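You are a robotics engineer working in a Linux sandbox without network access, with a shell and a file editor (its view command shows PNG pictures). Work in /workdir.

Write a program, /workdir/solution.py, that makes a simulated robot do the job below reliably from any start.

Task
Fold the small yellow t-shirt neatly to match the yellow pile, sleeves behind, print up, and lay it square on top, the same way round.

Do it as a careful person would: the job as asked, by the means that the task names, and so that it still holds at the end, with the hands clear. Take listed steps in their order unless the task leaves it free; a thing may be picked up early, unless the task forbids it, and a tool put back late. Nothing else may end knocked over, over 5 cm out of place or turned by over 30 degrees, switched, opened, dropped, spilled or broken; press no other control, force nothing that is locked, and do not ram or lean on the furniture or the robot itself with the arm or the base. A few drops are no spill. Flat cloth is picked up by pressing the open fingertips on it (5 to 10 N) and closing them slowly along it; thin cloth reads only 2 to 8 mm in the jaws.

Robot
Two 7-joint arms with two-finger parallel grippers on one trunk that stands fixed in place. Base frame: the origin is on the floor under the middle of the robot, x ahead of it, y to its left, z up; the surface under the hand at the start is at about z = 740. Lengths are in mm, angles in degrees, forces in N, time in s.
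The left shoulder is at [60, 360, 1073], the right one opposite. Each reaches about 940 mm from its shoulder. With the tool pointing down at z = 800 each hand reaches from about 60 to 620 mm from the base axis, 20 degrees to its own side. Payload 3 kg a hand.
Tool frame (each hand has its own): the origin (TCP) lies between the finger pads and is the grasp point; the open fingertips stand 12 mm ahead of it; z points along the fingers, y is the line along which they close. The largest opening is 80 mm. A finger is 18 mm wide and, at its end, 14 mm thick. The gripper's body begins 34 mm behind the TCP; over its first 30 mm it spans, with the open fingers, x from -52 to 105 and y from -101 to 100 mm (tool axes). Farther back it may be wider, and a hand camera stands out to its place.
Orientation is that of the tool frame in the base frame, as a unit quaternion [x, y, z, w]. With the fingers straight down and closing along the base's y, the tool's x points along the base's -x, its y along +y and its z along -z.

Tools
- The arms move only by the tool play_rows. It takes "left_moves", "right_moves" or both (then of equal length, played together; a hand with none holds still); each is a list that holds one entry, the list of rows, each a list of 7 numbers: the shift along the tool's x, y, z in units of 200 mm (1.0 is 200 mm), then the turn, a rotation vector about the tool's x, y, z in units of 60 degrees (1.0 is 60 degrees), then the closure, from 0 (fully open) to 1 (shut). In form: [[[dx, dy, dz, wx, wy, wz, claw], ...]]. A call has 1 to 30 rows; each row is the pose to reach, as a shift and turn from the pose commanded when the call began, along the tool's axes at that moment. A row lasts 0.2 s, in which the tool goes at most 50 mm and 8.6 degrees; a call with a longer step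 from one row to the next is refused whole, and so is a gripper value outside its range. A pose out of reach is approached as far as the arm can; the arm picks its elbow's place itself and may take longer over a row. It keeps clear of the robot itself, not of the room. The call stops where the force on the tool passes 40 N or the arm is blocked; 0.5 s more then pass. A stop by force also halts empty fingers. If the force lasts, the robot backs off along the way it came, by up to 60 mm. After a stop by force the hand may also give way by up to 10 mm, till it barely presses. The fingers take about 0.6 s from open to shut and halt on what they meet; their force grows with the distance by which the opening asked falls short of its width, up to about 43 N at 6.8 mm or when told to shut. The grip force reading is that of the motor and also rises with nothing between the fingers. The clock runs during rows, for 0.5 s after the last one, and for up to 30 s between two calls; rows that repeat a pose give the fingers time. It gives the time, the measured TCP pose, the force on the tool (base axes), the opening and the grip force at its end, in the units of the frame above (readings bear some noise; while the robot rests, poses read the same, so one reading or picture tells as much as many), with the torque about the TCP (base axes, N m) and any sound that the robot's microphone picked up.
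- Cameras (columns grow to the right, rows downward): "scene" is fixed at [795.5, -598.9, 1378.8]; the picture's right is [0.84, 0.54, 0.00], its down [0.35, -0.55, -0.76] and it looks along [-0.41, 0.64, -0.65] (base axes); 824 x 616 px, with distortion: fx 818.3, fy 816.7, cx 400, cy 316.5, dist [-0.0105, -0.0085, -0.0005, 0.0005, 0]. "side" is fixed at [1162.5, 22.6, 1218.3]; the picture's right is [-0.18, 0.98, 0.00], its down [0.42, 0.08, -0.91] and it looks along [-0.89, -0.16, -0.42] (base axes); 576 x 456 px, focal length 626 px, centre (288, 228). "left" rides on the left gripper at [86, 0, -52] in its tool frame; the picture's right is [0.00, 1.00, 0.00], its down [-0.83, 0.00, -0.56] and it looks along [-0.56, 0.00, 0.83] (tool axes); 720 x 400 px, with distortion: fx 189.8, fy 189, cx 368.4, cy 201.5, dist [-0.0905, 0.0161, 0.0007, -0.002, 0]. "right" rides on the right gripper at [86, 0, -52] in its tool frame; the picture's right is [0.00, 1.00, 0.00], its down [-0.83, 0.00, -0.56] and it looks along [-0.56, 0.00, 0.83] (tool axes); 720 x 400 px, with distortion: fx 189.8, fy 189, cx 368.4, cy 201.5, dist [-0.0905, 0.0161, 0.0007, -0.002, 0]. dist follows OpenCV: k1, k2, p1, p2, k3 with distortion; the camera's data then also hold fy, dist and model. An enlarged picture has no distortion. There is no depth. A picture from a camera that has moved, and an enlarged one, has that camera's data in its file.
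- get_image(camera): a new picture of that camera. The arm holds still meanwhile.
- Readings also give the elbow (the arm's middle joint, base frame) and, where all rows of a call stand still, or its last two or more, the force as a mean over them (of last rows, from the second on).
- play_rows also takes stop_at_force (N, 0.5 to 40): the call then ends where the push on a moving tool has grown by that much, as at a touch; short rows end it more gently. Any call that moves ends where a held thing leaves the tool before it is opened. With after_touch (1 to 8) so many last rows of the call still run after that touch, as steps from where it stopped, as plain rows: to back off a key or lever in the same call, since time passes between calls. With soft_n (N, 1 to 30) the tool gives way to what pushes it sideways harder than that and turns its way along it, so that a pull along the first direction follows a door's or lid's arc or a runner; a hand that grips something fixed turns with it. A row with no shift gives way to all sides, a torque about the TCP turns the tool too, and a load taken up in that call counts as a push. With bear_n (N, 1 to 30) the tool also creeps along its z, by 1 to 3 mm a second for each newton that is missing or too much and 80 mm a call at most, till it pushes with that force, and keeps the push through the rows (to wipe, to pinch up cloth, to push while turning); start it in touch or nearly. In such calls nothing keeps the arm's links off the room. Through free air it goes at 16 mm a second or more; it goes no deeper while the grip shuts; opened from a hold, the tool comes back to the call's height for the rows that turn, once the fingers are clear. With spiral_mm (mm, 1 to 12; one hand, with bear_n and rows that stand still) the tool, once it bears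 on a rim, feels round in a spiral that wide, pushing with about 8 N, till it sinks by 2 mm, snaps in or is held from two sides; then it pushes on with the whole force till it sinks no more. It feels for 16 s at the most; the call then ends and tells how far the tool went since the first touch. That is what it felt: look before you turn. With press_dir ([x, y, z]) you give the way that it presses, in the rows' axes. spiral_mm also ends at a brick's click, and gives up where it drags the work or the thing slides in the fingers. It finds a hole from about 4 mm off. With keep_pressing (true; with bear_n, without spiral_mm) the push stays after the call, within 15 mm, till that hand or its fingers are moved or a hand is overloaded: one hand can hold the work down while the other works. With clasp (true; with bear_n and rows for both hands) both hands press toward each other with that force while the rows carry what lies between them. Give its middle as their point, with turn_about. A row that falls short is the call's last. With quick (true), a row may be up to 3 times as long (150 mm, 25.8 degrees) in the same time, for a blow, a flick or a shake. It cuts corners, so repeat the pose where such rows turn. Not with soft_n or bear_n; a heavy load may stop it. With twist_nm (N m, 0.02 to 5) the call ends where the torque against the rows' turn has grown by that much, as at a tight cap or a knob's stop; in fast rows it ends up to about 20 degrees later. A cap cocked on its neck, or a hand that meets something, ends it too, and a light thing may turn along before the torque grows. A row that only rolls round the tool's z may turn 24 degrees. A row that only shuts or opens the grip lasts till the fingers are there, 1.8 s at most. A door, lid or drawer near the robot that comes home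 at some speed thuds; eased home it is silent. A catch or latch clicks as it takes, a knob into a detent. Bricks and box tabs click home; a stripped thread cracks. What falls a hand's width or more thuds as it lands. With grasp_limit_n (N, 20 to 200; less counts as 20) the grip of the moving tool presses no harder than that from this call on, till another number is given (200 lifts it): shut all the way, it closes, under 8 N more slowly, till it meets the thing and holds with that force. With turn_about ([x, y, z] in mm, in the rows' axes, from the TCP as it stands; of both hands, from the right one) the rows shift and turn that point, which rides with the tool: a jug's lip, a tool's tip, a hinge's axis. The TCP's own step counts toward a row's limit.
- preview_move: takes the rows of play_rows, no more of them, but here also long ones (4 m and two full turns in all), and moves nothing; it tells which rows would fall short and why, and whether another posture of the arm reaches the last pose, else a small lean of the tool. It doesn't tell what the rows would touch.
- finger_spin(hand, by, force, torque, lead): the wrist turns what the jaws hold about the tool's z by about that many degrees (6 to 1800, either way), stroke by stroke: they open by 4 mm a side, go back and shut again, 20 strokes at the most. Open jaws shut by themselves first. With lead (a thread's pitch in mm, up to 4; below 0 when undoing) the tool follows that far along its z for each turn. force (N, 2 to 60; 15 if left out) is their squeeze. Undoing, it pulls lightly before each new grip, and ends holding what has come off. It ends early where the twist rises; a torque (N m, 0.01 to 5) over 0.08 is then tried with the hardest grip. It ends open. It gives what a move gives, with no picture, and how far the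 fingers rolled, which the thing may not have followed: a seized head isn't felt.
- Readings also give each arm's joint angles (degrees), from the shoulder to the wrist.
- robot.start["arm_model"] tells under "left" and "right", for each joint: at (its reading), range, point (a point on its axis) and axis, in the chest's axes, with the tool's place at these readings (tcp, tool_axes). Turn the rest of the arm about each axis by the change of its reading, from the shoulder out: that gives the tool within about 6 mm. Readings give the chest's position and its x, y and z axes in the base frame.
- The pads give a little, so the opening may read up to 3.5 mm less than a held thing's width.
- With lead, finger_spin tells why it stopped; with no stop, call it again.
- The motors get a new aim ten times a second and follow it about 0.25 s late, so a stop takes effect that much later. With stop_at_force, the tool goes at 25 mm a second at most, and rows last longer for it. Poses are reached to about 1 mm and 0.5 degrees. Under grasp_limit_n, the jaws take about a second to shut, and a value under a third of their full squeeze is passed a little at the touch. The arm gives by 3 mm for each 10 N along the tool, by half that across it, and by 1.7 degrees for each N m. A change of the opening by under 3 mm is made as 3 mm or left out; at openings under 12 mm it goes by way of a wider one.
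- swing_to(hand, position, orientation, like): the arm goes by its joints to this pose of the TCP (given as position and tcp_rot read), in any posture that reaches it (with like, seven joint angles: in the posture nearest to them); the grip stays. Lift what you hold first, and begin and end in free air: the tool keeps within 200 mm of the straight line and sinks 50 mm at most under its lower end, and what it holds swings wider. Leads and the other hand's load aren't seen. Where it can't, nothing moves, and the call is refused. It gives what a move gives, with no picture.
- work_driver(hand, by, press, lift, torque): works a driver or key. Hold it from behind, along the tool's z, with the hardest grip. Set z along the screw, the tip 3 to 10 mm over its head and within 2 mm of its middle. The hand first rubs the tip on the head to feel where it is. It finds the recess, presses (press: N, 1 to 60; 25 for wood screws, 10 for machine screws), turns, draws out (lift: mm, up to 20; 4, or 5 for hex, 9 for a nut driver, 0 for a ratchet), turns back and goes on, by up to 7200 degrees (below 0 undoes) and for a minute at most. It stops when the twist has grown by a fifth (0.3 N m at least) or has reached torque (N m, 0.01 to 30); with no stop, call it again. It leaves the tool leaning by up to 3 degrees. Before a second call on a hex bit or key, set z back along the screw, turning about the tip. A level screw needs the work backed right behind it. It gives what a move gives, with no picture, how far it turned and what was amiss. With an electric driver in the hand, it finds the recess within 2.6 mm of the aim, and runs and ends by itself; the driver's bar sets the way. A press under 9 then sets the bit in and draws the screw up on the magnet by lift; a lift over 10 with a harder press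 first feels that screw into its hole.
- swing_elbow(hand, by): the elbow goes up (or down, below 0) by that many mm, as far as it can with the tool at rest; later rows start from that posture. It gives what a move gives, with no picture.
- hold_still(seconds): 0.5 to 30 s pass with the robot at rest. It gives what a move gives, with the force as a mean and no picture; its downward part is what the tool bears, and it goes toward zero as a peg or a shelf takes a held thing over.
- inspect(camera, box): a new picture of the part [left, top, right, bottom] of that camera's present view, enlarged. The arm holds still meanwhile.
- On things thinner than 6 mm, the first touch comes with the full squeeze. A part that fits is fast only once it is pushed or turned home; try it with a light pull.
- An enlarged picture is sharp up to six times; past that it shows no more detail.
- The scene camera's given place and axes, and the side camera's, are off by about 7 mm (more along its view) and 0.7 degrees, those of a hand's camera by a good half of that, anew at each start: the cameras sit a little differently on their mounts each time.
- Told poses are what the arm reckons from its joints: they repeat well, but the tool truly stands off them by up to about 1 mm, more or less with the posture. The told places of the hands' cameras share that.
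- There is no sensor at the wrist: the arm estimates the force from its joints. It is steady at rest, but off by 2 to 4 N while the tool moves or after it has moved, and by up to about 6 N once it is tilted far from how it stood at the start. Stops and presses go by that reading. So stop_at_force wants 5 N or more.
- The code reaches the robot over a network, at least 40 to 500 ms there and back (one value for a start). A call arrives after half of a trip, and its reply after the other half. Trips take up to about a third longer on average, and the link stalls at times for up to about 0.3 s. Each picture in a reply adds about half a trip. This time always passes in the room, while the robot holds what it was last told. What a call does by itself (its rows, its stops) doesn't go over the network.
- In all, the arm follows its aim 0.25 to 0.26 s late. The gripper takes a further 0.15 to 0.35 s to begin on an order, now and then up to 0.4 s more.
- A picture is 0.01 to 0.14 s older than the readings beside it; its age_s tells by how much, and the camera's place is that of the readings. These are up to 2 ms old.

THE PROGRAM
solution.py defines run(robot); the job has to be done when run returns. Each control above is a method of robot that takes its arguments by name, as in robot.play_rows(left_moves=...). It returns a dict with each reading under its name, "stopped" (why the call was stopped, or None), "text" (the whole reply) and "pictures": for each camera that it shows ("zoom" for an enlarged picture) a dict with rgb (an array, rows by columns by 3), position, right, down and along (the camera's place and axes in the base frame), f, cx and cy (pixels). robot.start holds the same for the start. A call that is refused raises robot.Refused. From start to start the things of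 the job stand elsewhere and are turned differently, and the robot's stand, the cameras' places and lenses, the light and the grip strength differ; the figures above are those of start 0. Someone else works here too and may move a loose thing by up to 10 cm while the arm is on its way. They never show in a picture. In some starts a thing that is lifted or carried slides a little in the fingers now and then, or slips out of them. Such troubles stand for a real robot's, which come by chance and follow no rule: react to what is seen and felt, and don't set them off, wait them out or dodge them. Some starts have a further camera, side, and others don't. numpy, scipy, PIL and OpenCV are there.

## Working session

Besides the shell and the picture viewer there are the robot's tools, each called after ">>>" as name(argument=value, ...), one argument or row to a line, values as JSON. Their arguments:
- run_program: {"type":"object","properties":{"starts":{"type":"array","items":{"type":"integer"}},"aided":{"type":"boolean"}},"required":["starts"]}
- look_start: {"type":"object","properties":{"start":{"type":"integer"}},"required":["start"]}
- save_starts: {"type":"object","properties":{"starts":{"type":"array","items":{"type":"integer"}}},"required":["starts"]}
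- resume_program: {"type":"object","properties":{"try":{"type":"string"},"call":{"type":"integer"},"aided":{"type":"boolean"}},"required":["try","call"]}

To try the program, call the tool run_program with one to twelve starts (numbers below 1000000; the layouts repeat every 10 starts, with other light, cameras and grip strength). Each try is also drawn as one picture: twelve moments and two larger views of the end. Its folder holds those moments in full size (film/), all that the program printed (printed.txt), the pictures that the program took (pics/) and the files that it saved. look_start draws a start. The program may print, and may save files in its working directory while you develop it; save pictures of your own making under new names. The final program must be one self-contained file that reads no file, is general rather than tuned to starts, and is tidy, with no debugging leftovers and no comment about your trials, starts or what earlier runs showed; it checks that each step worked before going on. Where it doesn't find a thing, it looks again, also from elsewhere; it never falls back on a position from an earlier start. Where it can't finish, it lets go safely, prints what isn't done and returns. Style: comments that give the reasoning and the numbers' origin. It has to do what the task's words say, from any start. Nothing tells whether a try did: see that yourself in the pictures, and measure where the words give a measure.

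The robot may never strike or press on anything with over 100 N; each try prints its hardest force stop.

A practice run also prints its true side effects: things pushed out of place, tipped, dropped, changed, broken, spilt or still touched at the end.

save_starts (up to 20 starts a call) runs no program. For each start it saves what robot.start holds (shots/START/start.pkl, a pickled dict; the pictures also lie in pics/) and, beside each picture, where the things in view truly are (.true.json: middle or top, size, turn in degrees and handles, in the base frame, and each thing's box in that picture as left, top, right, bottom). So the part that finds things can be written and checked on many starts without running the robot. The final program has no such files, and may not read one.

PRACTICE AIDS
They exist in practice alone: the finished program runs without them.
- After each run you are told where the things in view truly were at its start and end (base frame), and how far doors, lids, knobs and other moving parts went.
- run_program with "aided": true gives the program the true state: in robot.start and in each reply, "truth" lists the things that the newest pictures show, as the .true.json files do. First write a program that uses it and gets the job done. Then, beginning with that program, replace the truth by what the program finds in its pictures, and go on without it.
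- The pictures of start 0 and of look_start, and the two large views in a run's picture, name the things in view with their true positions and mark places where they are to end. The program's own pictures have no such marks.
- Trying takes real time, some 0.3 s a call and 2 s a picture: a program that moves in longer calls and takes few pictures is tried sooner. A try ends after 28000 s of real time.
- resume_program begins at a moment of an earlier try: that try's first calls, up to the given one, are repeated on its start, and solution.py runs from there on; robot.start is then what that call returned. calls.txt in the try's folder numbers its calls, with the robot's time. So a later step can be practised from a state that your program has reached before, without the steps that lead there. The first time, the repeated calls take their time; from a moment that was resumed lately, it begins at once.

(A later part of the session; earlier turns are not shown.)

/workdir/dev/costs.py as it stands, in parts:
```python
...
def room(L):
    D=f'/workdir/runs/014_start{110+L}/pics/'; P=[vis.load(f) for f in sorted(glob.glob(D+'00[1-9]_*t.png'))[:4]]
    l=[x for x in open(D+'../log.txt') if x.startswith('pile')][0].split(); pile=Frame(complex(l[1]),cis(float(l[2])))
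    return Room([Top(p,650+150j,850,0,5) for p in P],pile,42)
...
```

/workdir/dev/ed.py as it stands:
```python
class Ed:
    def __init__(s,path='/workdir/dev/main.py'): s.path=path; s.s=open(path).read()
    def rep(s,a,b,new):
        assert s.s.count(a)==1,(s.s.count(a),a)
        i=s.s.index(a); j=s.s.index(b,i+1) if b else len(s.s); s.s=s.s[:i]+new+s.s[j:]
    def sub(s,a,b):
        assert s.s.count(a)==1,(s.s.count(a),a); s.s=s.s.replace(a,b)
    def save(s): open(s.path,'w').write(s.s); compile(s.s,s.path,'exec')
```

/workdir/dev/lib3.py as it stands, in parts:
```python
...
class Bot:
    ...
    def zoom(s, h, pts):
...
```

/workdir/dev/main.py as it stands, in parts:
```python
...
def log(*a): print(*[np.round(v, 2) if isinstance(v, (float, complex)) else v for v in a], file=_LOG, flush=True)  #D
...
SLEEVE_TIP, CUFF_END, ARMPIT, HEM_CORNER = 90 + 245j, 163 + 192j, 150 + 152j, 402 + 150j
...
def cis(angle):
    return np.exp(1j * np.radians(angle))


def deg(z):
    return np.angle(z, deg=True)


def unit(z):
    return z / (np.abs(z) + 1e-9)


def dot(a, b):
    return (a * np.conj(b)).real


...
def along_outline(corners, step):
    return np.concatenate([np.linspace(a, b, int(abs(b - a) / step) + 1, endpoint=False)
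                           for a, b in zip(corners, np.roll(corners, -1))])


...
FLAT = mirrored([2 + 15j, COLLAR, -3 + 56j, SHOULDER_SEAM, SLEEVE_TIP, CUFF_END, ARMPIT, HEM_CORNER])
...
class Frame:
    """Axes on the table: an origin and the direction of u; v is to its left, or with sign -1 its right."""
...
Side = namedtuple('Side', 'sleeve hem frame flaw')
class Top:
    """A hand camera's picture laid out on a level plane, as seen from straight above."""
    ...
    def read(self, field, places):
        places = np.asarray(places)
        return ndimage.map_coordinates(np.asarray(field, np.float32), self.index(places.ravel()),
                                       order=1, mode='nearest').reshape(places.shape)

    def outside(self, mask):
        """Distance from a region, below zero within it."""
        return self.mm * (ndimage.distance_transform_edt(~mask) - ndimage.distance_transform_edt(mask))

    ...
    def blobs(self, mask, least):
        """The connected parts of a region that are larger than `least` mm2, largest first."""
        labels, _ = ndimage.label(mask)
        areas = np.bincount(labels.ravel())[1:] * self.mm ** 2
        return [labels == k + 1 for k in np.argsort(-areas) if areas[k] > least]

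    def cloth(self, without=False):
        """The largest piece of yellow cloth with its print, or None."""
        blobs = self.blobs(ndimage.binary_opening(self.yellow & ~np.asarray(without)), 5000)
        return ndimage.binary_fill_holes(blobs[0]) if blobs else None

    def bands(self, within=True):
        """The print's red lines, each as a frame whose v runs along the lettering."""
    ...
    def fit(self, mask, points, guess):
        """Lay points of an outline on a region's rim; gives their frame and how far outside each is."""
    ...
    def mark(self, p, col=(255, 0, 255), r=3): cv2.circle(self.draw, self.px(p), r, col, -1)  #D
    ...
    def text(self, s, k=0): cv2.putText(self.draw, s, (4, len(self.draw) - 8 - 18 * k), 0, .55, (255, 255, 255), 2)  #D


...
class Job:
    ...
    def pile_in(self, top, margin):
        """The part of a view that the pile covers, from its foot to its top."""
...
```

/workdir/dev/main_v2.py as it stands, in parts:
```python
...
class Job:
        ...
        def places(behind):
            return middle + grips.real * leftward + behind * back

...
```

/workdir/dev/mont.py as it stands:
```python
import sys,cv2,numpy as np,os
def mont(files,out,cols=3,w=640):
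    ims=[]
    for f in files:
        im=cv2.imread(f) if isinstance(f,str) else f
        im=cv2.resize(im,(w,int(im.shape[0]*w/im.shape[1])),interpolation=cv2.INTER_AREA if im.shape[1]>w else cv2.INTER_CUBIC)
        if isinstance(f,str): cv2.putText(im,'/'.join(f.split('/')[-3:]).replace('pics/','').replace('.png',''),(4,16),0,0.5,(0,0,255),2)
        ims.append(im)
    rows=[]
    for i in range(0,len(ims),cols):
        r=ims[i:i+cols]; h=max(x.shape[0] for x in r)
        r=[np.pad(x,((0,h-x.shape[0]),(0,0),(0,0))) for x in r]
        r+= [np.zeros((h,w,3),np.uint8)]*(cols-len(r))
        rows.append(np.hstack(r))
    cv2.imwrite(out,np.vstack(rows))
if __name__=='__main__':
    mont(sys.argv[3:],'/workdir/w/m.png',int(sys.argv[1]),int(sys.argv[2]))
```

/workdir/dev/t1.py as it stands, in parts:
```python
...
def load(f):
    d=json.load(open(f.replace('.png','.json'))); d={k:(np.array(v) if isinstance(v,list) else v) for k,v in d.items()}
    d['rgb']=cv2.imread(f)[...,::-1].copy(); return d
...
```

```bash
cd /workdir; sed -n '727,746p;890,913p' dev/main_v2.py | grep -v '#D'; awk '/def lay_by_side/,/def stack/' dev/main_v2.py | grep -v '#D' | cut -c1-150
```

```text
    def plan_drape(self, span, collar_hand, side):
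        """Where the hands drape the shirt into a strip which they can then take across its middle.

        Gives the middle of the strip's far crease and the direction from the right hand to the
        left; the strip lies to the `side` of that direction.
        """
        def cost(middle, leftward):
            across, to_collar = 1j * side * leftward, SIDE[collar_hand] * leftward
            strip = [middle + to_collar * u + across * s for u in (-190, -100, 0, 110, 230) for s in (0, 95, 190)]
            total = 2 * self.cloth_cost(strip)
            for s, height in ((130, 340), (-130, 140), (190, 38)):
                places = [middle + across * s + SIDE[hand] * span / 2 * leftward for hand in HANDS]
                total += aloft_cost(places, (height, height))
            waist = middle + CREASE * across + 15 * to_collar
            return total + sum(map(self.low_cost, places)) + self.waist_cost([waist + 72j * to_collar, waist - 72j * to_collar])
        return self.cheapest('drape', cost)


# ---------------------------------------------------------------------------- the job

    def lay(self, grips, shape, sequel):
        """Lift the shirt by both hands and lay it down, the hands sinking as fast as they travel."""
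        arms, depth = self.arms, shape.imag.max()
        cost, middle, leftward, back, travel = self.room.plan_lay(grips, shape, sequel)

        def places(behind):
            return middle + grips.real * leftward + behind * back

        def landing(behind):
            """The lower hand arrives first, and waits."""
            remaining = np.maximum(behind - grips.imag, 0)
            heights = np.interp(remaining, [0, 70, travel], [28, 65, min(depth + 10, travel)])
            return places(grips.imag + remaining), heights, np.interp(remaining, [0, 140], [20, 0]) * back, 0

        held = np.array([arms.place(hand) for hand in HANDS])
        over = held.mean() + 0.3 * (self.shirt - held.mean()) + grips.real * unit(3 * unit(held[0] - held[1]) + leftward)
        lower, ahead = grips.imag.max(), places(grips.imag - 20)
        stops = [(over, 0.6 * depth + 40 - grips.imag, 0, 0), (places(travel), depth + 60 - grips.imag, 0, 0)]
        stops += [landing(behind) for behind in (travel, lower + 70, lower, min(lower, 70), 0)]
        stops += [(places(grips.imag), 28, 20 * back, 56), (ahead, 34, 20 * back, 56), (ahead, 150, 0, 56)]
        arms.carry(stops, (48, 48, 25, 34, 25, 25, 25, 25, 25, 48), loose=1)
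        self.shirt = middle + 0.45 * min(depth, travel) * back

    def lay_by_side(self, top, cloth):
        """Hung by a sleeve's tip and the hem corner under it, the whole shirt unfurls.

        The hand at the hem is held lower, so that the hem hangs plumb and doesn't fold in.
        """
        spots, options = top.places[cloth], []
        for side in top.sides(cloth):
            grips = [end + 22 * tip(spots, -np.abs(spots - end))[1] for end in (side.sleeve, side.hem)]
            cost, hand = self.pair_for(*grips, None)
            if cost < 2 * FEASIBLE and side.flaw < 80:
                options.append((cost + side.flaw / 15, hand, grips, side))
        if not options:
            return False
        _, hand, grips, side = min(options, key=lambda option: option[0])
        self.pinch_pair(hand, *grips, side.across, 56, 30)
        sleeve, hem = SLEEVE_TIP + 8 - 18j, HEM_CORNER - 16 - 14j
        # Laid down on the side of the hands on which it lay, the shirt keeps its face.
        lay_on = np.sign(dot(-side.across, 1j * SIDE[hand] * (grips[0] - grips[1])))
        face_down = -lay_on if top.bands(cloth) else lay_on

        def hanging(z):
            return SIDE[hand] * ((sleeve + hem).real / 2 - np.real(z)) + 1j * (sleeve.imag - np.imag(z))

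        def sequel(put, side):
            flap = [put(hanging(np.conj(z))) for z in (SLEEVE_TIP + 17 - 28j, hem)[::SIDE[hand]]]
            return self.room.pair_cost(flap, 1j * (flap[0] - flap[1]) / 300) + 5 * (side != face_down)

        shape = hanging(np.append(FLAT, [200, 275 + 150j, 275 - 150j, 402]))
        self.lay(hanging([sleeve, hem][::SIDE[hand]]), shape, sequel)
        return True

    # -- folding

    def turn_flap(self, top, cloth, lenience):
        """If the shirt lies flat on its print, turn one side over like a page and take the crease.

        Gives the hand at the collar's end, the side on which the body lies and the crease's v at
        both hands.
        """
        arms, spots = self.arms, top.places[cloth]
        if top.bands(cloth):
            return None
        frame, miss = top.fit(cloth, FLAT, [Frame(spots.mean() - 185 * axis, axis) for axis in cis(np.arange(0, 360, 30))])
        outline = top.filled(frame(FLAT))
        overlap = (outline & cloth).sum() / (outline | cloth).sum()
        neck = np.abs(top.read(top.outside(cloth), frame(mirrored([2 + 15j, -3 + 56j, 8 + 90j])))).mean()
        options = []
        for side in top.sides(cloth):
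            sign = np.sign(dot(side.across, 1j * frame.axis))
            half = Frame(frame.origin, frame.axis, sign)
            errors = abs(half.local(side.sleeve) - SLEEVE_TIP), abs(half.local(side.hem) - HEM_CORNER)
            grips = half.local(side.sleeve) + 17 - 28j, half.local(side.hem) - 18 - 12j
            cost, hand = self.pair_for(half(grips[0]), half(grips[1]), 1j * frame.axis)
            if max(errors) < 24 + 6 * lenience and cost < 2 * FEASIBLE:
                options.append((cost + sum(errors) / 8, hand, half, grips))
        if overlap < 0.89 - 0.015 * lenience or neck > 9 or not options:
            return None
        _, hand, half, grips = min(options, key=lambda option: option[0])
        across = half(1j) - half(0)
        self.pinch_pair(hand, half(grips[0]), half(grips[1]), across, 42)
        ways, arc = {}, cis(np.arange(30, 181, 30))
        for own, grip in zip((hand, OTHER[hand]), grips):
            # The grip's mirror image; the pinch uses up cloth, which pulls the crease 5 farther in.
            start, end = half(grip), half(grip.real + 1j * (2 * (CREASE + 5) - grip.imag))
            # The arc is flattened so that it doesn't drag the body.
            ways[own] = [to(start + (end - start) * (1 - a.real) / 2, 24 - 4 * a.real + 0.31 * abs(end - start) * a.imag) for a in arc]
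            ways[own] += [to(gap=40), to(end - 25 * across), to(end - 30 * across, 150)]
        arms.move((25,) * 8 + (48,), **ways)
        top = self.look(half(200), 280, 460)
        local = half.local(top.places[self.shirt_in(top)])
        crease = np.array([edges(local, u)[1] for u in CREASE_GRIPS])
        places = half(np.array(CREASE_GRIPS) + 1j * (crease - 6))
        if np.abs(crease - CREASE).max() > 25:
            raise Mishap("the side didn't fold over")
        self.pinch_pair(hand, *places, across, 50)
        return hand, -across, crease

    def drape(self, collar_hand, behind, widths):
        """Lay the free side down, then go back over it with the held crease, so that the print is up.

        `behind` is where the shirt's back will look as it hangs; widths are the strip's at the
        collar's hand and at the hem's.  Gives the strip's frame.
        """
        arms = self.arms
        held = np.array([arms.place(hand) for hand in HANDS])
        side, span = np.sign(dot(behind, 1j * (held[0] - held[1]))), abs(held[0] - held[1])
        cost, middle, leftward = self.room.plan_drape(span, collar_hand, side)
        across, apart = 1j * side * leftward, np.array([span, -span]) / 2
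        # The far crease rolls along at half the speed of the hands.
        extra = 2 * (np.array(widths)[::SIDE[collar_hand]] - 2 * CREASE)

        def stop(s, height, share=0, lean=0, gap=0):
            return middle + apart * leftward + (s + share * extra) * across, height, -lean * across, gap

        over = held.mean() + 0.4 * (self.shirt - held.mean()) + apart * unit(3 * unit(held[0] - held[1]) + leftward)
        # The free side is 240 deep at the hem and 335 at the sleeve.  It lands on the way out and
        # is drawn straight; on the way back the hands keep just slack enough not to drag it.
        arms.carry([(over, 260, 0, 0), stop(145, 390), stop(95, 300), stop(-130, 140), stop(-15, 165),
                    stop(95, 110, 0.5, 10), stop(140, 50, 1, 12), stop(170, 38, 1, 20), stop(170, 38, 1, 20, 40),
                    stop(210, 38, 1, 20, 40), stop(210, 150, 1, 0, 40)], (45, 40) + (30,) * 8 + (48,), loose=1)
        self.shirt, to_collar = middle + CREASE * across, SIDE[collar_hand] * leftward
        return Frame(self.shirt + (span / 2 + CREASE_GRIPS[0]) * to_collar, -to_collar, dot(across, -1j * to_collar))

    def measure_strip(self, planned):
        """The strip's frame (from its print), its edges along its length, and its print's slant."""
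        top = self.look(planned(200), 250, 430, 10)
        cloth = self.shirt_in(top)
        spots, bands = top.places[cloth], top.bands(cloth)
        if not bands:
            raise Mishap('the print is not up')
        local = planned.local(spots)
        us = np.arange(60, 340, 20)
        slope = np.polyfit(us, [edges(local, u).mean() for u in us], 1)[0]
        axis = unit(planned(1 + 1j * slope) - planned(0))
        frame = Frame(bands[0].origin - BAND * axis, axis, planned.sign)
        local = frame.local(spots)
        sides = np.array([edges(local, u) for u in (35, 80, 130, 200, 280, 370)])
        slant = planned.sign * deg((bands[0].axis / axis) ** 2) / 2
        ends = np.percentile(local.real, [0.1, 99.9])
        return frame, sides, slant, ends

    def stack(self, frame, sides, slant):
```

```bash
cd /workdir; python3 dev/mont.py 4 480 runs/015_start130/v1[0-3]*.jpg runs/015_start141/v1[4-6]*.jpg runs/015_start132/v13*; grep -E "^(lay|  side)|truth" runs/015_start130/log.txt | sed -n '9,22p' | cut -c1-220
```

```text
  side [384. -56.j 667.-173.j] flaw 44.36 cost 7.44 left
  side [384. -56.j 667.-173.j] flaw 44.36 cost 8.02 right
lay 4.72 right (504+160j) 82.0 1.0 start v -275.0 short 0
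   truth {'top_z': 778.0, 'own_corners': [[529.0, 47.0, 759.0], [493.0, -45.0, 742.0], [774.0, 138.0, 753.0], [507.0, 360.0, 763.0]], 'lies_open': 0.63, 'neck': [619.0, 294.0, 754.0]}
   truth {'top_z': 778.0, 'own_corners': [[529.0, 47.0, 759.0], [493.0, -45.0, 742.0], [774.0, 138.0, 753.0], [507.0, 360.0, 763.0]], 'lies_open': 0.63, 'neck': [619.0, 294.0, 754.0]}
   truth {'top_z': 778.0, 'own_corners': [[529.0, 47.0, 759.0], [493.0, -45.0, 742.0], [774.0, 138.0, 753.0], [507.0, 360.0, 763.0]], 'lies_open': 0.63, 'neck': [619.0, 294.0, 754.0]}
  side [770.+128.j 500. -49.j] flaw 17.98 cost 2.04 left
  side [770.+128.j 500. -49.j] flaw 17.98 cost 73.4 right
lay 4.88 left (510+130j) -130.0 -1.0 start v -275.0 short 0
   truth {'top_z': 787.0, 'own_corners': [[496.0, -110.0, 764.0], [341.0, 4.0, 746.0], [618.0, 198.0, 754.0], [751.0, 41.0, 748.0]], 'lies_open': 0.66, 'neck': [608.0, 237.0, 742.0]}
  side [744. +33.j 509.-108.j] flaw 62.27 cost 7.49 left
  side [744. +33.j 509.-108.j] flaw 62.27 cost 110.03 right
lay 3.55 left (570+76j) -68.0 1.0 start v -275.0 short 0
   truth {'top_z': 775.0, 'own_corners': [[709.0, -116.0, 751.0], [529.0, -153.0, 760.0], [332.0, 16.0, 744.0], [506.0, 175.0, 752.0]], 'lies_open': 0.63, 'neck': [496.0, 214.0, 742.0]}
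```

View /workdir/w/m.png

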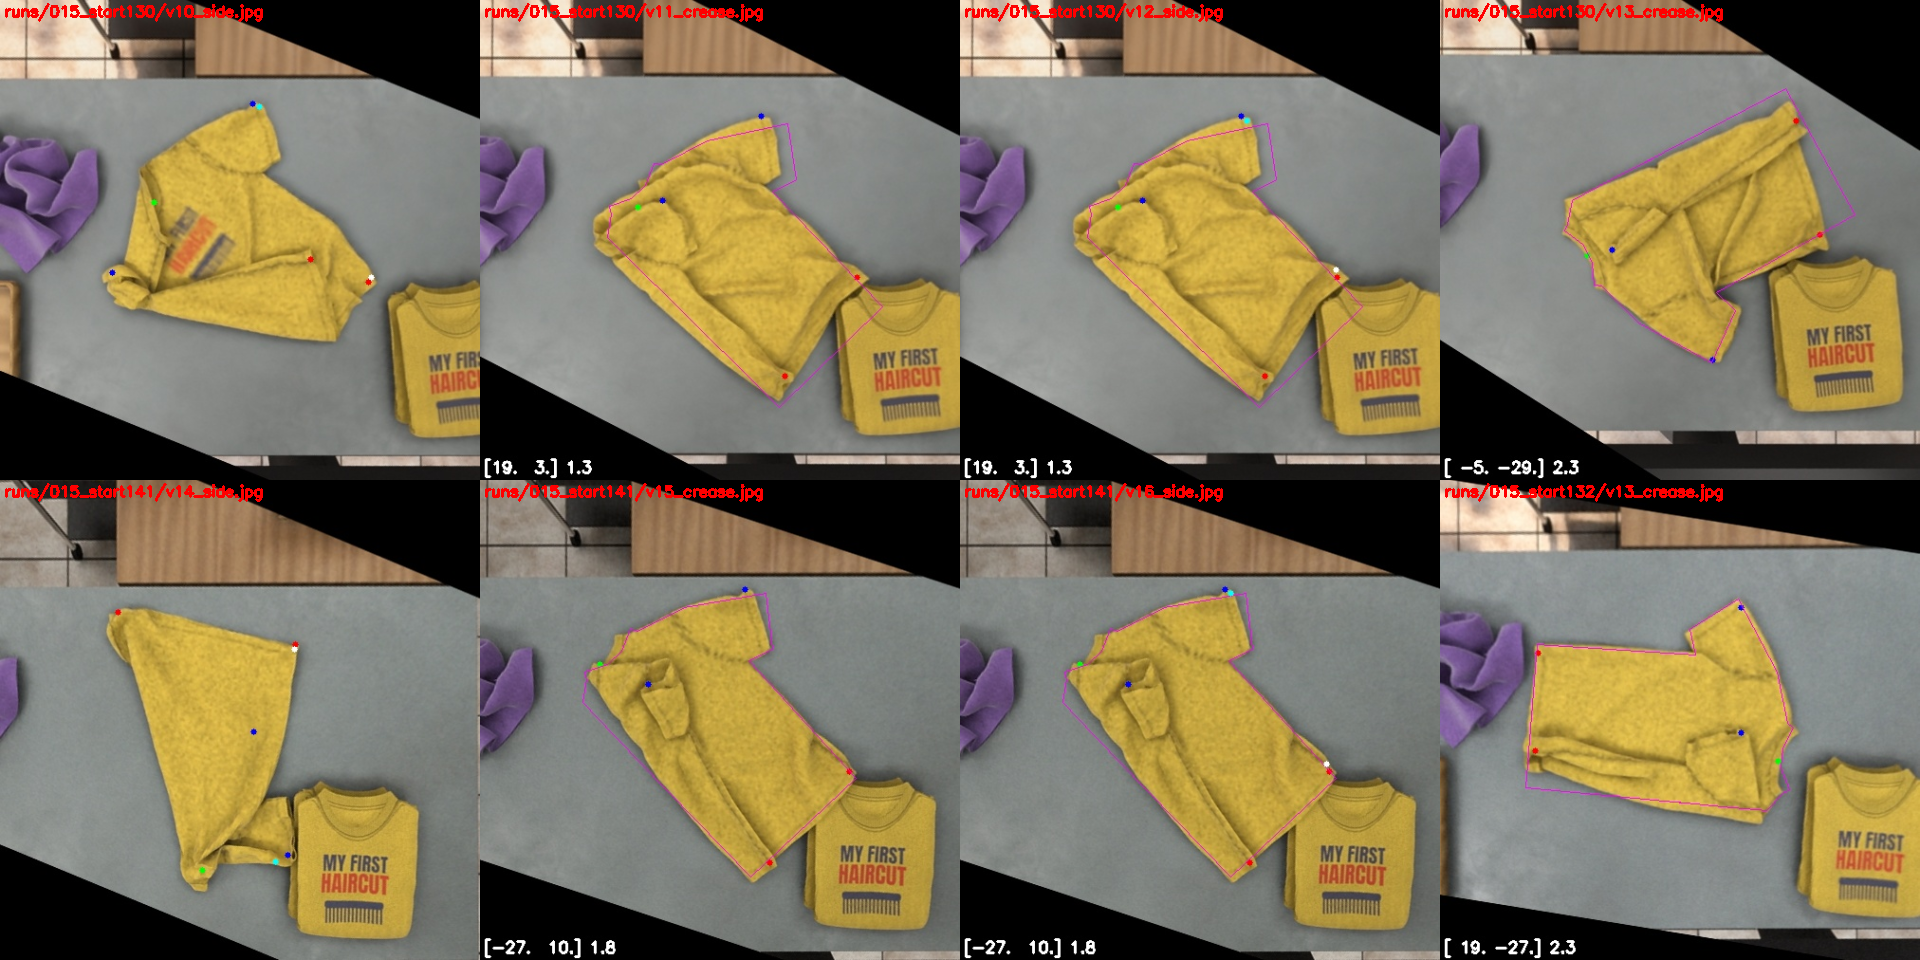

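```bash
cd /workdir; ls runs/015_start137/pics | head -12; cat dev/vis.py | head -30; head -20 runs/015_start137/calls.txt | cut -c1-150
```

```text
000_left.json
000_left.png
000_right.json
000_right.png
000_scene.json
000_scene.png
000_side.json
000_side.png
002_left.json
002_left.png
003_right.json
003_right.png
import numpy as np,cv2,json,pickle
def load(f):
    p=json.load(open(f.replace('.png','.json'))); p={k:(np.array(v) if isinstance(v,list) else v) for k,v in p.items()}
    p['rgb']=cv2.imread(f)[...,::-1].copy(); return p
def project(p,X):
    d=np.asarray(X,float)-p['position']; z=d@p['along']; zz=np.maximum(z,1e-3)
    x=d@p['right']/zz; y=d@p['down']/zz
    ok=z>1
    if p.get('dist') is not None:
        k1,k2,p1,p2,k3=p['dist']; r2=x*x+y*y; ok=ok&(r2<6); g=1+r2*(k1+r2*(k2+r2*k3))
        x,y=x*g+2*p1*x*y+p2*(r2+2*x*x),y*g+p1*(r2+2*y*y)+2*p2*x*y
    return np.where(ok[...,None],np.stack([p['f']*x+p['cx'],p.get('fy',p['f'])*y+p['cy']],-1),-1e4)
def ortho(p,z=740,x0=150,x1=900,y0=-600,y1=1000,s=2):
    X,Y=np.meshgrid(np.arange(x1,x0,-s),np.arange(y1,y0,-s),indexing='ij')
    uv=project(p,np.stack([X,Y,np.full(X.shape,z)],-1)).astype(np.float32)
    return cv2.remap(p['rgb'],uv[...,0]-.5,uv[...,1]-.5,cv2.INTER_LINEAR)
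1 2.0 s play_rows
2 2.1 s get_image
3 2.2 s get_image
4 4.4 s play_rows
5 4.5 s get_image
6 4.6 s get_image
7 9.2 s play_rows
8 9.3 s inspect
9 12.5 s play_rows
10 12.6 s inspect
11 21.4 s play_rows
12 24.5 s play_rows
13 30.7 s play_rows
14 30.8 s inspect
15 32.9 s play_rows
16 36.1 s swing_to
17 39.9 s play_rows
18 45.7 s play_rows
19 48.9 s play_rows
20 56.0 s play_rows
```

```bash
cd /workdir; cat > dev/mkset.py <<'EOF'
import sys,os,glob,pickle,ast; sys.path.insert(0,'/workdir/dev'); os.chdir('/workdir/w')
import numpy as np, vis, main as M
from main import *
class R: pass
def job(pile):
    j=M.Job.__new__(M.Job); j.room=R(); j.room.pile=pile; j.room.pile_height=42; return j
if __name__=='__main__':
  S=[]
  for d in sorted(sum([glob.glob(f'/workdir/runs/{r}_*') for r in sys.argv[1:]],[])):
    L=open(d+'/log.txt').read().split('\n'); l=[x for x in L if x.startswith('pile')][0].split(); pile=Frame(complex(l[1]),cis(float(l[2])))
    T=[ast.literal_eval(x[9:]) for x in L if x.startswith('   truth')]; last=None
    for f in sorted(glob.glob(d+'/pics/*zoom.png')):
        p=vis.load(f); h=p['position'][2]-740
        if not (500<h<545 or 425<h<436 or 450<h<470): continue
        t=Top(p,600+100j,650,4,5); c=t.cloth(without=job(pile).pile_in(t,20))
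        if c is None: continue
        mid=t.places[c].mean(); t=Top(p,mid,380,4,1.5); c=t.cloth(without=job(pile).pile_in(t,20))
        if c is None: continue
        o=t.outside(c); P=[np.array([complex(*q[:2]) for q in x['own_corners']+[x['neck']]]) for x in T]
        k=int(np.argmin([np.maximum(t.read(o,q),0).sum()+np.abs(t.read(o,q)).min()+.3*abs(q.mean()-mid)+.15*np.abs(t.read(o,q)).mean() for q in P]))
        if last==tuple(P[k]): continue
        last=tuple(P[k]); S.append(dict(f=f,name=d.split('start')[1]+'-'+os.path.basename(f)[:3],mid=mid,pile=(pile.origin,pile.axis),truth=P[k],h=h))
  pickle.dump(S,open('/workdir/w/set_%s.pkl'%'_'.join(sys.argv[1:]),'wb')); print(len(S))
EOF
python3 dev/mkset.py 014 015; cat > dev/red.py <<'EOF'
import sys,os,pickle; sys.path.insert(0,'/workdir/dev')
from mkset import *
for s in pickle.load(open('/workdir/w/set_014_015.pkl','rb')):
    t=Top(vis.load(s['f']),s['mid'],380,4,1.5); c=t.cloth(without=job(Frame(*s['pile'])).pile_in(t,20))
    r,g,b=np.moveaxis(t.rgb/(t.rgb.sum(2,keepdims=True)+20),2,0); d=(r-g)[ndimage.binary_erosion(c,iterations=3)]; m=np.median(d)
    if np.percentile(d,99.8)>m+.05: print(s['name'],'h%.0f med %.3f top %.2f'%(s['h'],m,np.percentile(d,99.8)),'area>.2: %.0f  >m+.08: %.0f >m+.06: %.0f'%((d>.2).sum()*2.25,(d>m+.08).sum()*2.25,(d>m+.06).sum()*2.25),len(t.bands(c)))
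EOF
python3 dev/red.py
```

```text
119
110-116 h430 med 0.062 top 0.25 area>.2: 1282  >m+.08: 2578 >m+.06: 2858 1
111-035 h520 med 0.055 top 0.25 area>.2: 1192  >m+.08: 2486 >m+.06: 2758 1
111-055 h520 med 0.054 top 0.24 area>.2: 1084  >m+.08: 2295 >m+.06: 2563 1
111-100 h430 med 0.055 top 0.25 area>.2: 1318  >m+.08: 2673 >m+.06: 2938 1
112-037 h519 med 0.076 top 0.26 area>.2: 1609  >m+.08: 2356 >m+.06: 2662 1
113-055 h519 med 0.063 top 0.25 area>.2: 1487  >m+.08: 2392 >m+.06: 2691 1
113-079 h521 med 0.063 top 0.25 area>.2: 1213  >m+.08: 2016 >m+.06: 2284 1
115-062 h520 med 0.059 top 0.24 area>.2: 1285  >m+.08: 2428 >m+.06: 2696 1
115-092 h521 med 0.060 top 0.25 area>.2: 997  >m+.08: 1534 >m+.06: 1730 1
116-045 h520 med 0.055 top 0.24 area>.2: 1105  >m+.08: 2450 >m+.06: 2736 1
116-078 h520 med 0.055 top 0.24 area>.2: 1062  >m+.08: 2223 >m+.06: 2448 1
116-101 h520 med 0.055 top 0.14 area>.2: 0  >m+.08: 173 >m+.06: 252 0
117-042 h520 med 0.038 top 0.22 area>.2: 662  >m+.08: 2462 >m+.06: 2761 1
118-078 h519 med 0.074 top 0.26 area>.2: 1530  >m+.08: 2306 >m+.06: 2567 1
118-107 h429 med 0.074 top 0.26 area>.2: 1645  >m+.08: 2653 >m+.06: 2970 1
119-044 h520 med 0.048 top 0.23 area>.2: 752  >m+.08: 2412 >m+.06: 2682 1
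119-079 h430 med 0.048 top 0.23 area>.2: 848  >m+.08: 2516 >m+.06: 2830 1
120-040 h520 med 0.051 top 0.23 area>.2: 947  >m+.08: 2437 >m+.06: 2720 1
120-073 h431 med 0.052 top 0.24 area>.2: 1082  >m+.08: 2522 >m+.06: 2810 1
127-044 h520 med 0.048 top 0.23 area>.2: 781  >m+.08: 2398 >m+.06: 2673 1
127-092 h430 med 0.054 top 0.23 area>.2: 945  >m+.08: 2624 >m+.06: 2936 1
130-054 h520 med 0.074 top 0.25 area>.2: 1474  >m+.08: 2452 >m+.06: 2745 1
131-035 h520 med 0.061 top 0.25 area>.2: 1238  >m+.08: 2466 >m+.06: 2752 1
131-126 h520 med 0.061 top 0.24 area>.2: 1208  >m+.08: 2504 >m+.06: 2797 1
132-036 h520 med 0.066 top 0.25 area>.2: 1204  >m+.08: 2113 >m+.06: 2385 1
133-037 h520 med 0.063 top 0.24 area>.2: 1082  >m+.08: 2261 >m+.06: 2558 1
134-050 h519 med 0.044 top 0.22 area>.2: 522  >m+.08: 2034 >m+.06: 2284 0
134-065 h521 med 0.045 top 0.23 area>.2: 466  >m+.08: 1030 >m+.06: 1172 0
135-052 h520 med 0.053 top 0.24 area>.2: 1161  >m+.08: 2117 >m+.06: 2351 1
138-050 h520 med 0.065 top 0.16 area>.2: 9  >m+.08: 173 >m+.06: 254 0
138-075 h520 med 0.064 top 0.14 area>.2: 25  >m+.08: 112 >m+.06: 160 0
139-076 h520 med 0.062 top 0.24 area>.2: 1030  >m+.08: 2340 >m+.06: 2619 1
145-044 h521 med 0.070 top 0.26 area>.2: 1534  >m+.08: 2392 >m+.06: 2655 1
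145-113 h519 med 0.070 top 0.27 area>.2: 909  >m+.08: 1303 >m+.06: 1496 1
```

```bash
cd /workdir/dev; cat > e2.py <<'EOF'
from ed import Ed
e=Ed()
e.sub("""        # reads about 0.28 and wood 0.13; the print's red reads about 0.35.
        r, g, b = np.moveaxis(self.rgb / (self.rgb.sum(2, keepdims=True) + 20), 2, 0)
        self.red = (r - g > 0.2) & (g > b)
        self.yellow = (np.minimum(r, g) - b > 0.19) | self.red
""","""        # reads about 0.28 and wood 0.13; in redness the shirt reads 0.06 and its red line 0.24.
        r, g, b = np.moveaxis(self.rgb / (self.rgb.sum(2, keepdims=True) + 20), 2, 0)
        self.redness = (r - g) * (g > b)
        self.yellow = (np.minimum(r, g) - b > 0.19) | (self.redness > 0.2)
""")
e.sub("def bands(self, within=True):","def bands(self, cloth):")
e.sub("""        frames = []
        for blob in self.blobs(ndimage.binary_closing(self.red & within, iterations=int(6 / self.mm) + 1), 700):""",
"""        frames, red = [], (self.redness > 0.14) & cloth
        for blob in self.blobs(ndimage.binary_closing(red, iterations=int(6 / self.mm) + 1), 700):""")
e.sub("for band in top.bands():","for band in top.bands(cloth):")
e.rep("    def sides(self, cloth):","    def fit(self",'''    def outline(self, cloth):
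        """The points round a region's rim, and which of them lie on its convex hull."""
        contour = max(cv2.findContours(cloth.astype(np.uint8), cv2.RETR_EXTERNAL, cv2.CHAIN_APPROX_NONE)[0], key=len)
        return self.places[contour[:, 0, 1], contour[:, 0, 0]], np.sort(cv2.convexHull(contour, returnPoints=False)[:, 0])

    def sides(self, cloth):
        """The sleeves that show with their shoulder and the hem corner under them, across a notch."""
        (rim, hull), sides = self.outline(cloth), []
        model = along_outline(FLAT, 10)
        model, slope = model[(model.imag > 0) & (model.real < 395)], unit(HEM_CORNER - SLEEVE_TIP)
        for first, last in zip(hull, np.roll(hull, -1)):
            bay = np.roll(rim, -first)[:(last - first) % len(rim) + 1]
            if not 190 < abs(bay[-1] - bay[0]) < 380:
                continue
            depths = dot(bay - bay[0], 1j * unit(bay[-1] - bay[0]))
            notch = bay[np.abs(depths).argmax()]
            sleeve, hem = sorted((bay[0], bay[-1]), key=lambda end: abs(end - notch))
            if np.abs(depths).max() < 20:
                continue
            line = Frame(hem, unit(hem - sleeve), -np.sign(dot(notch - hem, 1j * (hem - sleeve))))
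            frame, misses = self.fit(cloth, model, Frame(line(-HEM_CORNER / slope), line.way(1 / slope), line.sign))
            sleeve, hem = (max(rim[np.abs(rim - near) < 100], key=lambda z: dot(z, frame.way(way)))
                           for near, way in ((sleeve, -0.3 + 1j), (hem, 1 + 1j)))
            flaw = np.abs(misses).mean() + (abs(sleeve - frame(SLEEVE_TIP)) + abs(hem - frame(HEM_CORNER))) / 10
            self.dbg.append((sleeve, hem, frame, np.abs(misses).mean(), abs(sleeve - frame(SLEEVE_TIP)), abs(hem - frame(HEM_CORNER)), np.abs(depths).max(), self.read(self.outside(cloth), frame(np.array([60 - 50j, 20 + 70j, 250 + 70j]))))) if hasattr(self, 'dbg') else 0  #D
            sides.append(Side(sleeve, hem, frame, flaw))
        return sides

    def hems(self, cloth):
        """The straight edges between two corners that are about as long as the hem, each with its flaw."""
        (rim, hull), found = self.outline(cloth), []
        reach = int(45 / self.mm)
        bend = np.abs(deg((np.roll(rim, -reach) - rim) / (rim - np.roll(rim, reach) + 1e-9)))
        corners = [k for k in np.flatnonzero((bend > 50) & (bend == ndimage.maximum_filter1d(bend, 2 * reach, mode='wrap')))
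                   if np.abs(rim[hull] - rim[k]).min() < 10]
        for first, last in zip(corners, np.roll(corners, -1)):
            edge = np.roll(rim, -first)[:(last - first) % len(rim) + 1]
            waviness = np.abs(dot(edge - edge[0], 1j * unit(edge[-1] - edge[0]))).max()
            flaw = waviness + abs(abs(edge[-1] - edge[0]) - 2 * HEM_CORNER.imag) / 2 + np.abs(bend[[first, last]] - 90).sum() / 5
            found.append((flaw, edge[[0, -1]]))
        return found

''')
e.save()
EOF
python3 e2.py; cat > tside.py <<'EOF'
import sys,os,pickle; sys.path.insert(0,'/workdir/dev')
from mkset import *
import time
out=[]
for s in pickle.load(open('/workdir/w/set_%s.pkl'%sys.argv[1],'rb')):
    if s['h']<440: continue
    t=Top(vis.load(s['f']),s['mid'],380,4,1.5); c=t.cloth(without=job(Frame(*s['pile'])).pile_in(t,20)); t.dbg=[]; T=s['truth']
    S=t.sides(c); H=t.hems(c); txt=''
    for side,d in zip(S,t.dbg):
        err=min(max(abs(side.sleeve-T[a]),abs(side.hem-T[b])) for a,b in ((2,1),(3,0)))
        out.append(('S',side.flaw,err,s['name'],'miss %.1f sl %.0f hem %.0f depth %.0f'%d[3:7],d[7].round()))
    for flaw,(a,b) in H:
        if flaw<60:
            e=lambda P:min(max(abs(a-T[i]),abs(b-T[j])) for p in P for i,j in (p,p[::-1]))
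            out.append(('H',flaw,e([(0,1)]),s['name'],'as side %.0f'%e([(2,1),(3,0)]),''))
pickle.dump(out,open('/workdir/w/o.pkl','wb'))
for k in 'SH':
    print(k,' '.join('%s:%.0f/%.0f'%(o[3],o[1],o[2])+(o[4][7:] if k=='H' and o[2]>45 else '') for o in sorted([o for o in out if o[0]==k],key=lambda o:o[1]) if o[1]<45))
EOF
python3 tside.py 014_015
```

```text
S 111-078:4/8 132-092:4/10 118-090:4/9 113-040:4/14 117-074:4/8 111-088:5/21 127-075:5/8 136-077:5/15 119-056:6/14 145-128:6/16 127-062:6/10 133-037:6/26 141-116:6/15 120-052:6/12 120-040:7/20 111-078:7/20 117-115:7/33 111-055:7/13 135-081:7/18 117-083:7/26 135-096:7/235 117-074:7/26 119-044:7/32 117-104:7/25 117-115:7/54 112-037:7/11 127-082:8/222 132-108:8/20 120-052:8/19 118-037:8/19 117-104:8/15 116-070:8/13 120-062:8/20 137-065:8/10 113-079:9/9 130-054:9/10 118-098:9/34 141-036:9/13 110-105:9/33 113-055:9/16 127-075:9/7 117-124:9/233 118-090:10/37 133-057:10/132 110-095:10/32 112-049:10/12 116-078:10/291 111-067:10/10 113-067:11/12 119-066:11/34 112-069:11/315 117-042:11/7 132-080:11/8 116-101:11/24 111-067:11/27 116-045:12/34 130-077:12/14 135-052:12/42 110-082:12/28 133-105:12/46 130-040:12/302 141-061:12/19 137-077:12/49 110-071:12/39 110-095:13/22 136-087:13/20 119-056:13/34 131-098:13/314 139-117:14/12 133-090:14/51 113-079:14/13 112-080:14/367 134-050:14/18 138-036:14/304 116-035:14/29 130-088:14/19 113-067:15/325 116-055:15/52 118-078:15/8 112-102:15/348 131-126:15/230 110-082:16/37 112-069:16/369 114-035:16/295 134-036:16/299 131-110:16/88 116-045:16/311 139-076:16/83 118-078:17/9 113-079:17/315 113-067:17/8 112-049:17/38 113-067:18/362 118-056:18/258 113-055:18/35 135-036:19/277 112-113:19/347 145-128:19/155 132-036:19/407 127-075:19/341 114-122:19/15 127-044:20/19 112-069:20/13 141-102:21/22 131-098:22/27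 117-054:22/40 133-116:22/71 127-044:22/406 116-078:23/342 139-053:23/13 118-067:24/7 114-087:24/9 114-097:24/11 114-035:25/21 116-078:25/44 114-076:25/11 134-036:25/26 117-054:25/18 138-050:25/61 138-036:25/17 114-087:26/21 118-056:26/37 117-042:26/430 116-045:26/317 118-067:27/31 118-078:27/462 145-061:27/318 114-097:27/20 136-132:27/15 113-040:27/461 130-040:27/25 130-112:27/213 114-076:28/23 137-042:28/15 133-037:28/439 139-040:28/22 132-080:29/205 114-122:29/19 116-087:29/293 137-042:29/40 131-126:30/227 139-040:30/27 112-037:30/229 119-044:30/432 145-061:31/196 134-083:32/298 139-117:32/294 138-050:32/244 132-036:33/219 112-102:34/11 112-102:35/16 135-036:36/8 112-080:36/18 133-057:36/177 112-113:38/314 112-113:39/187 137-110:41/300 113-105:41/28
H 139-040:6/28 137-042:7/3 110-082:10/37 145-061:11/318 273 130-040:12/6 114-087:13/6 138-036:14/10 114-076:14/8 131-098:14/10 112-069:15/15 111-078:17/20 112-113:17/188 220 114-122:18/19 118-078:19/8 118-067:19/4 134-036:19/19 112-102:20/12 118-056:23/15 141-102:24/12 114-097:24/18 111-067:25/25 110-095:25/32 116-078:26/44 120-052:28/19 114-035:28/12 115-045:32/150 202 139-053:33/337 114 119-066:36/413 340 111-067:36/430 328 136-132:37/14 136-052:37/313 18 113-055:38/32 145-044:38/83 33 115-062:39/424 267 113-067:39/389 338 114-097:39/305 11 117-083:39/397 141 135-036:41/28 145-061:41/434 195 115-045:41/407 268 130-077:44/378 319 134-050:44/312 223 120-062:44/417 319
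```

```bash
cd /workdir/dev; cat > tdec.py <<'EOF'
import sys,os,pickle; sys.path.insert(0,'/workdir/dev')
from mkset import *
ims=[]; ok=0
for s in pickle.load(open('/workdir/w/set_%s.pkl'%sys.argv[1],'rb')):
    if s['h']<500: continue
    t=Top(vis.load(s['f']),s['mid'],330,4,1.5); c=t.cloth(without=job(Frame(*s['pile'])).pile_in(t,20)); T=s['truth']
    O=[(x.flaw,'S',x.sleeve,x.hem) for x in t.sides(c)]+[(8+f/6,'H',a,b) for f,(a,b) in t.hems(c) if f<45]
    O=[o for o in O if o[0]<20]
    if O:
        f,k,a,b=min(O,key=lambda o:o[0]); P=[(2,1),(3,0)]+([(0,1),(1,0),(1,2),(0,3)] if k=='H' else [])
        err=min(max(abs(a-T[i]),abs(b-T[j])) for i,j in P)
        if err<45: ok+=1; continue
        t.mark(a,(0,255,255),7); t.mark(b,(255,255,255),7); t.text('%s %.0f e%.0f'%(k,f,err),1)
    for q,col in zip(T,[(255,0,0)]*2+[(0,0,255)]*2+[(0,255,0)]): t.mark(q,col,4)
    t.text(s['name']); ims.append(cv2.resize(t.draw[...,::-1],(260,260),interpolation=cv2.INTER_AREA))
print(ok,len(ims)); ims+=[np.zeros_like(ims[0])]*(-len(ims)%7); cv2.imwrite('m.png',np.vstack([np.hstack(ims[i:i+7]) for i in range(0,len(ims),7)]))
EOF
python3 tdec.py 014_015
```

```text
68 34
```

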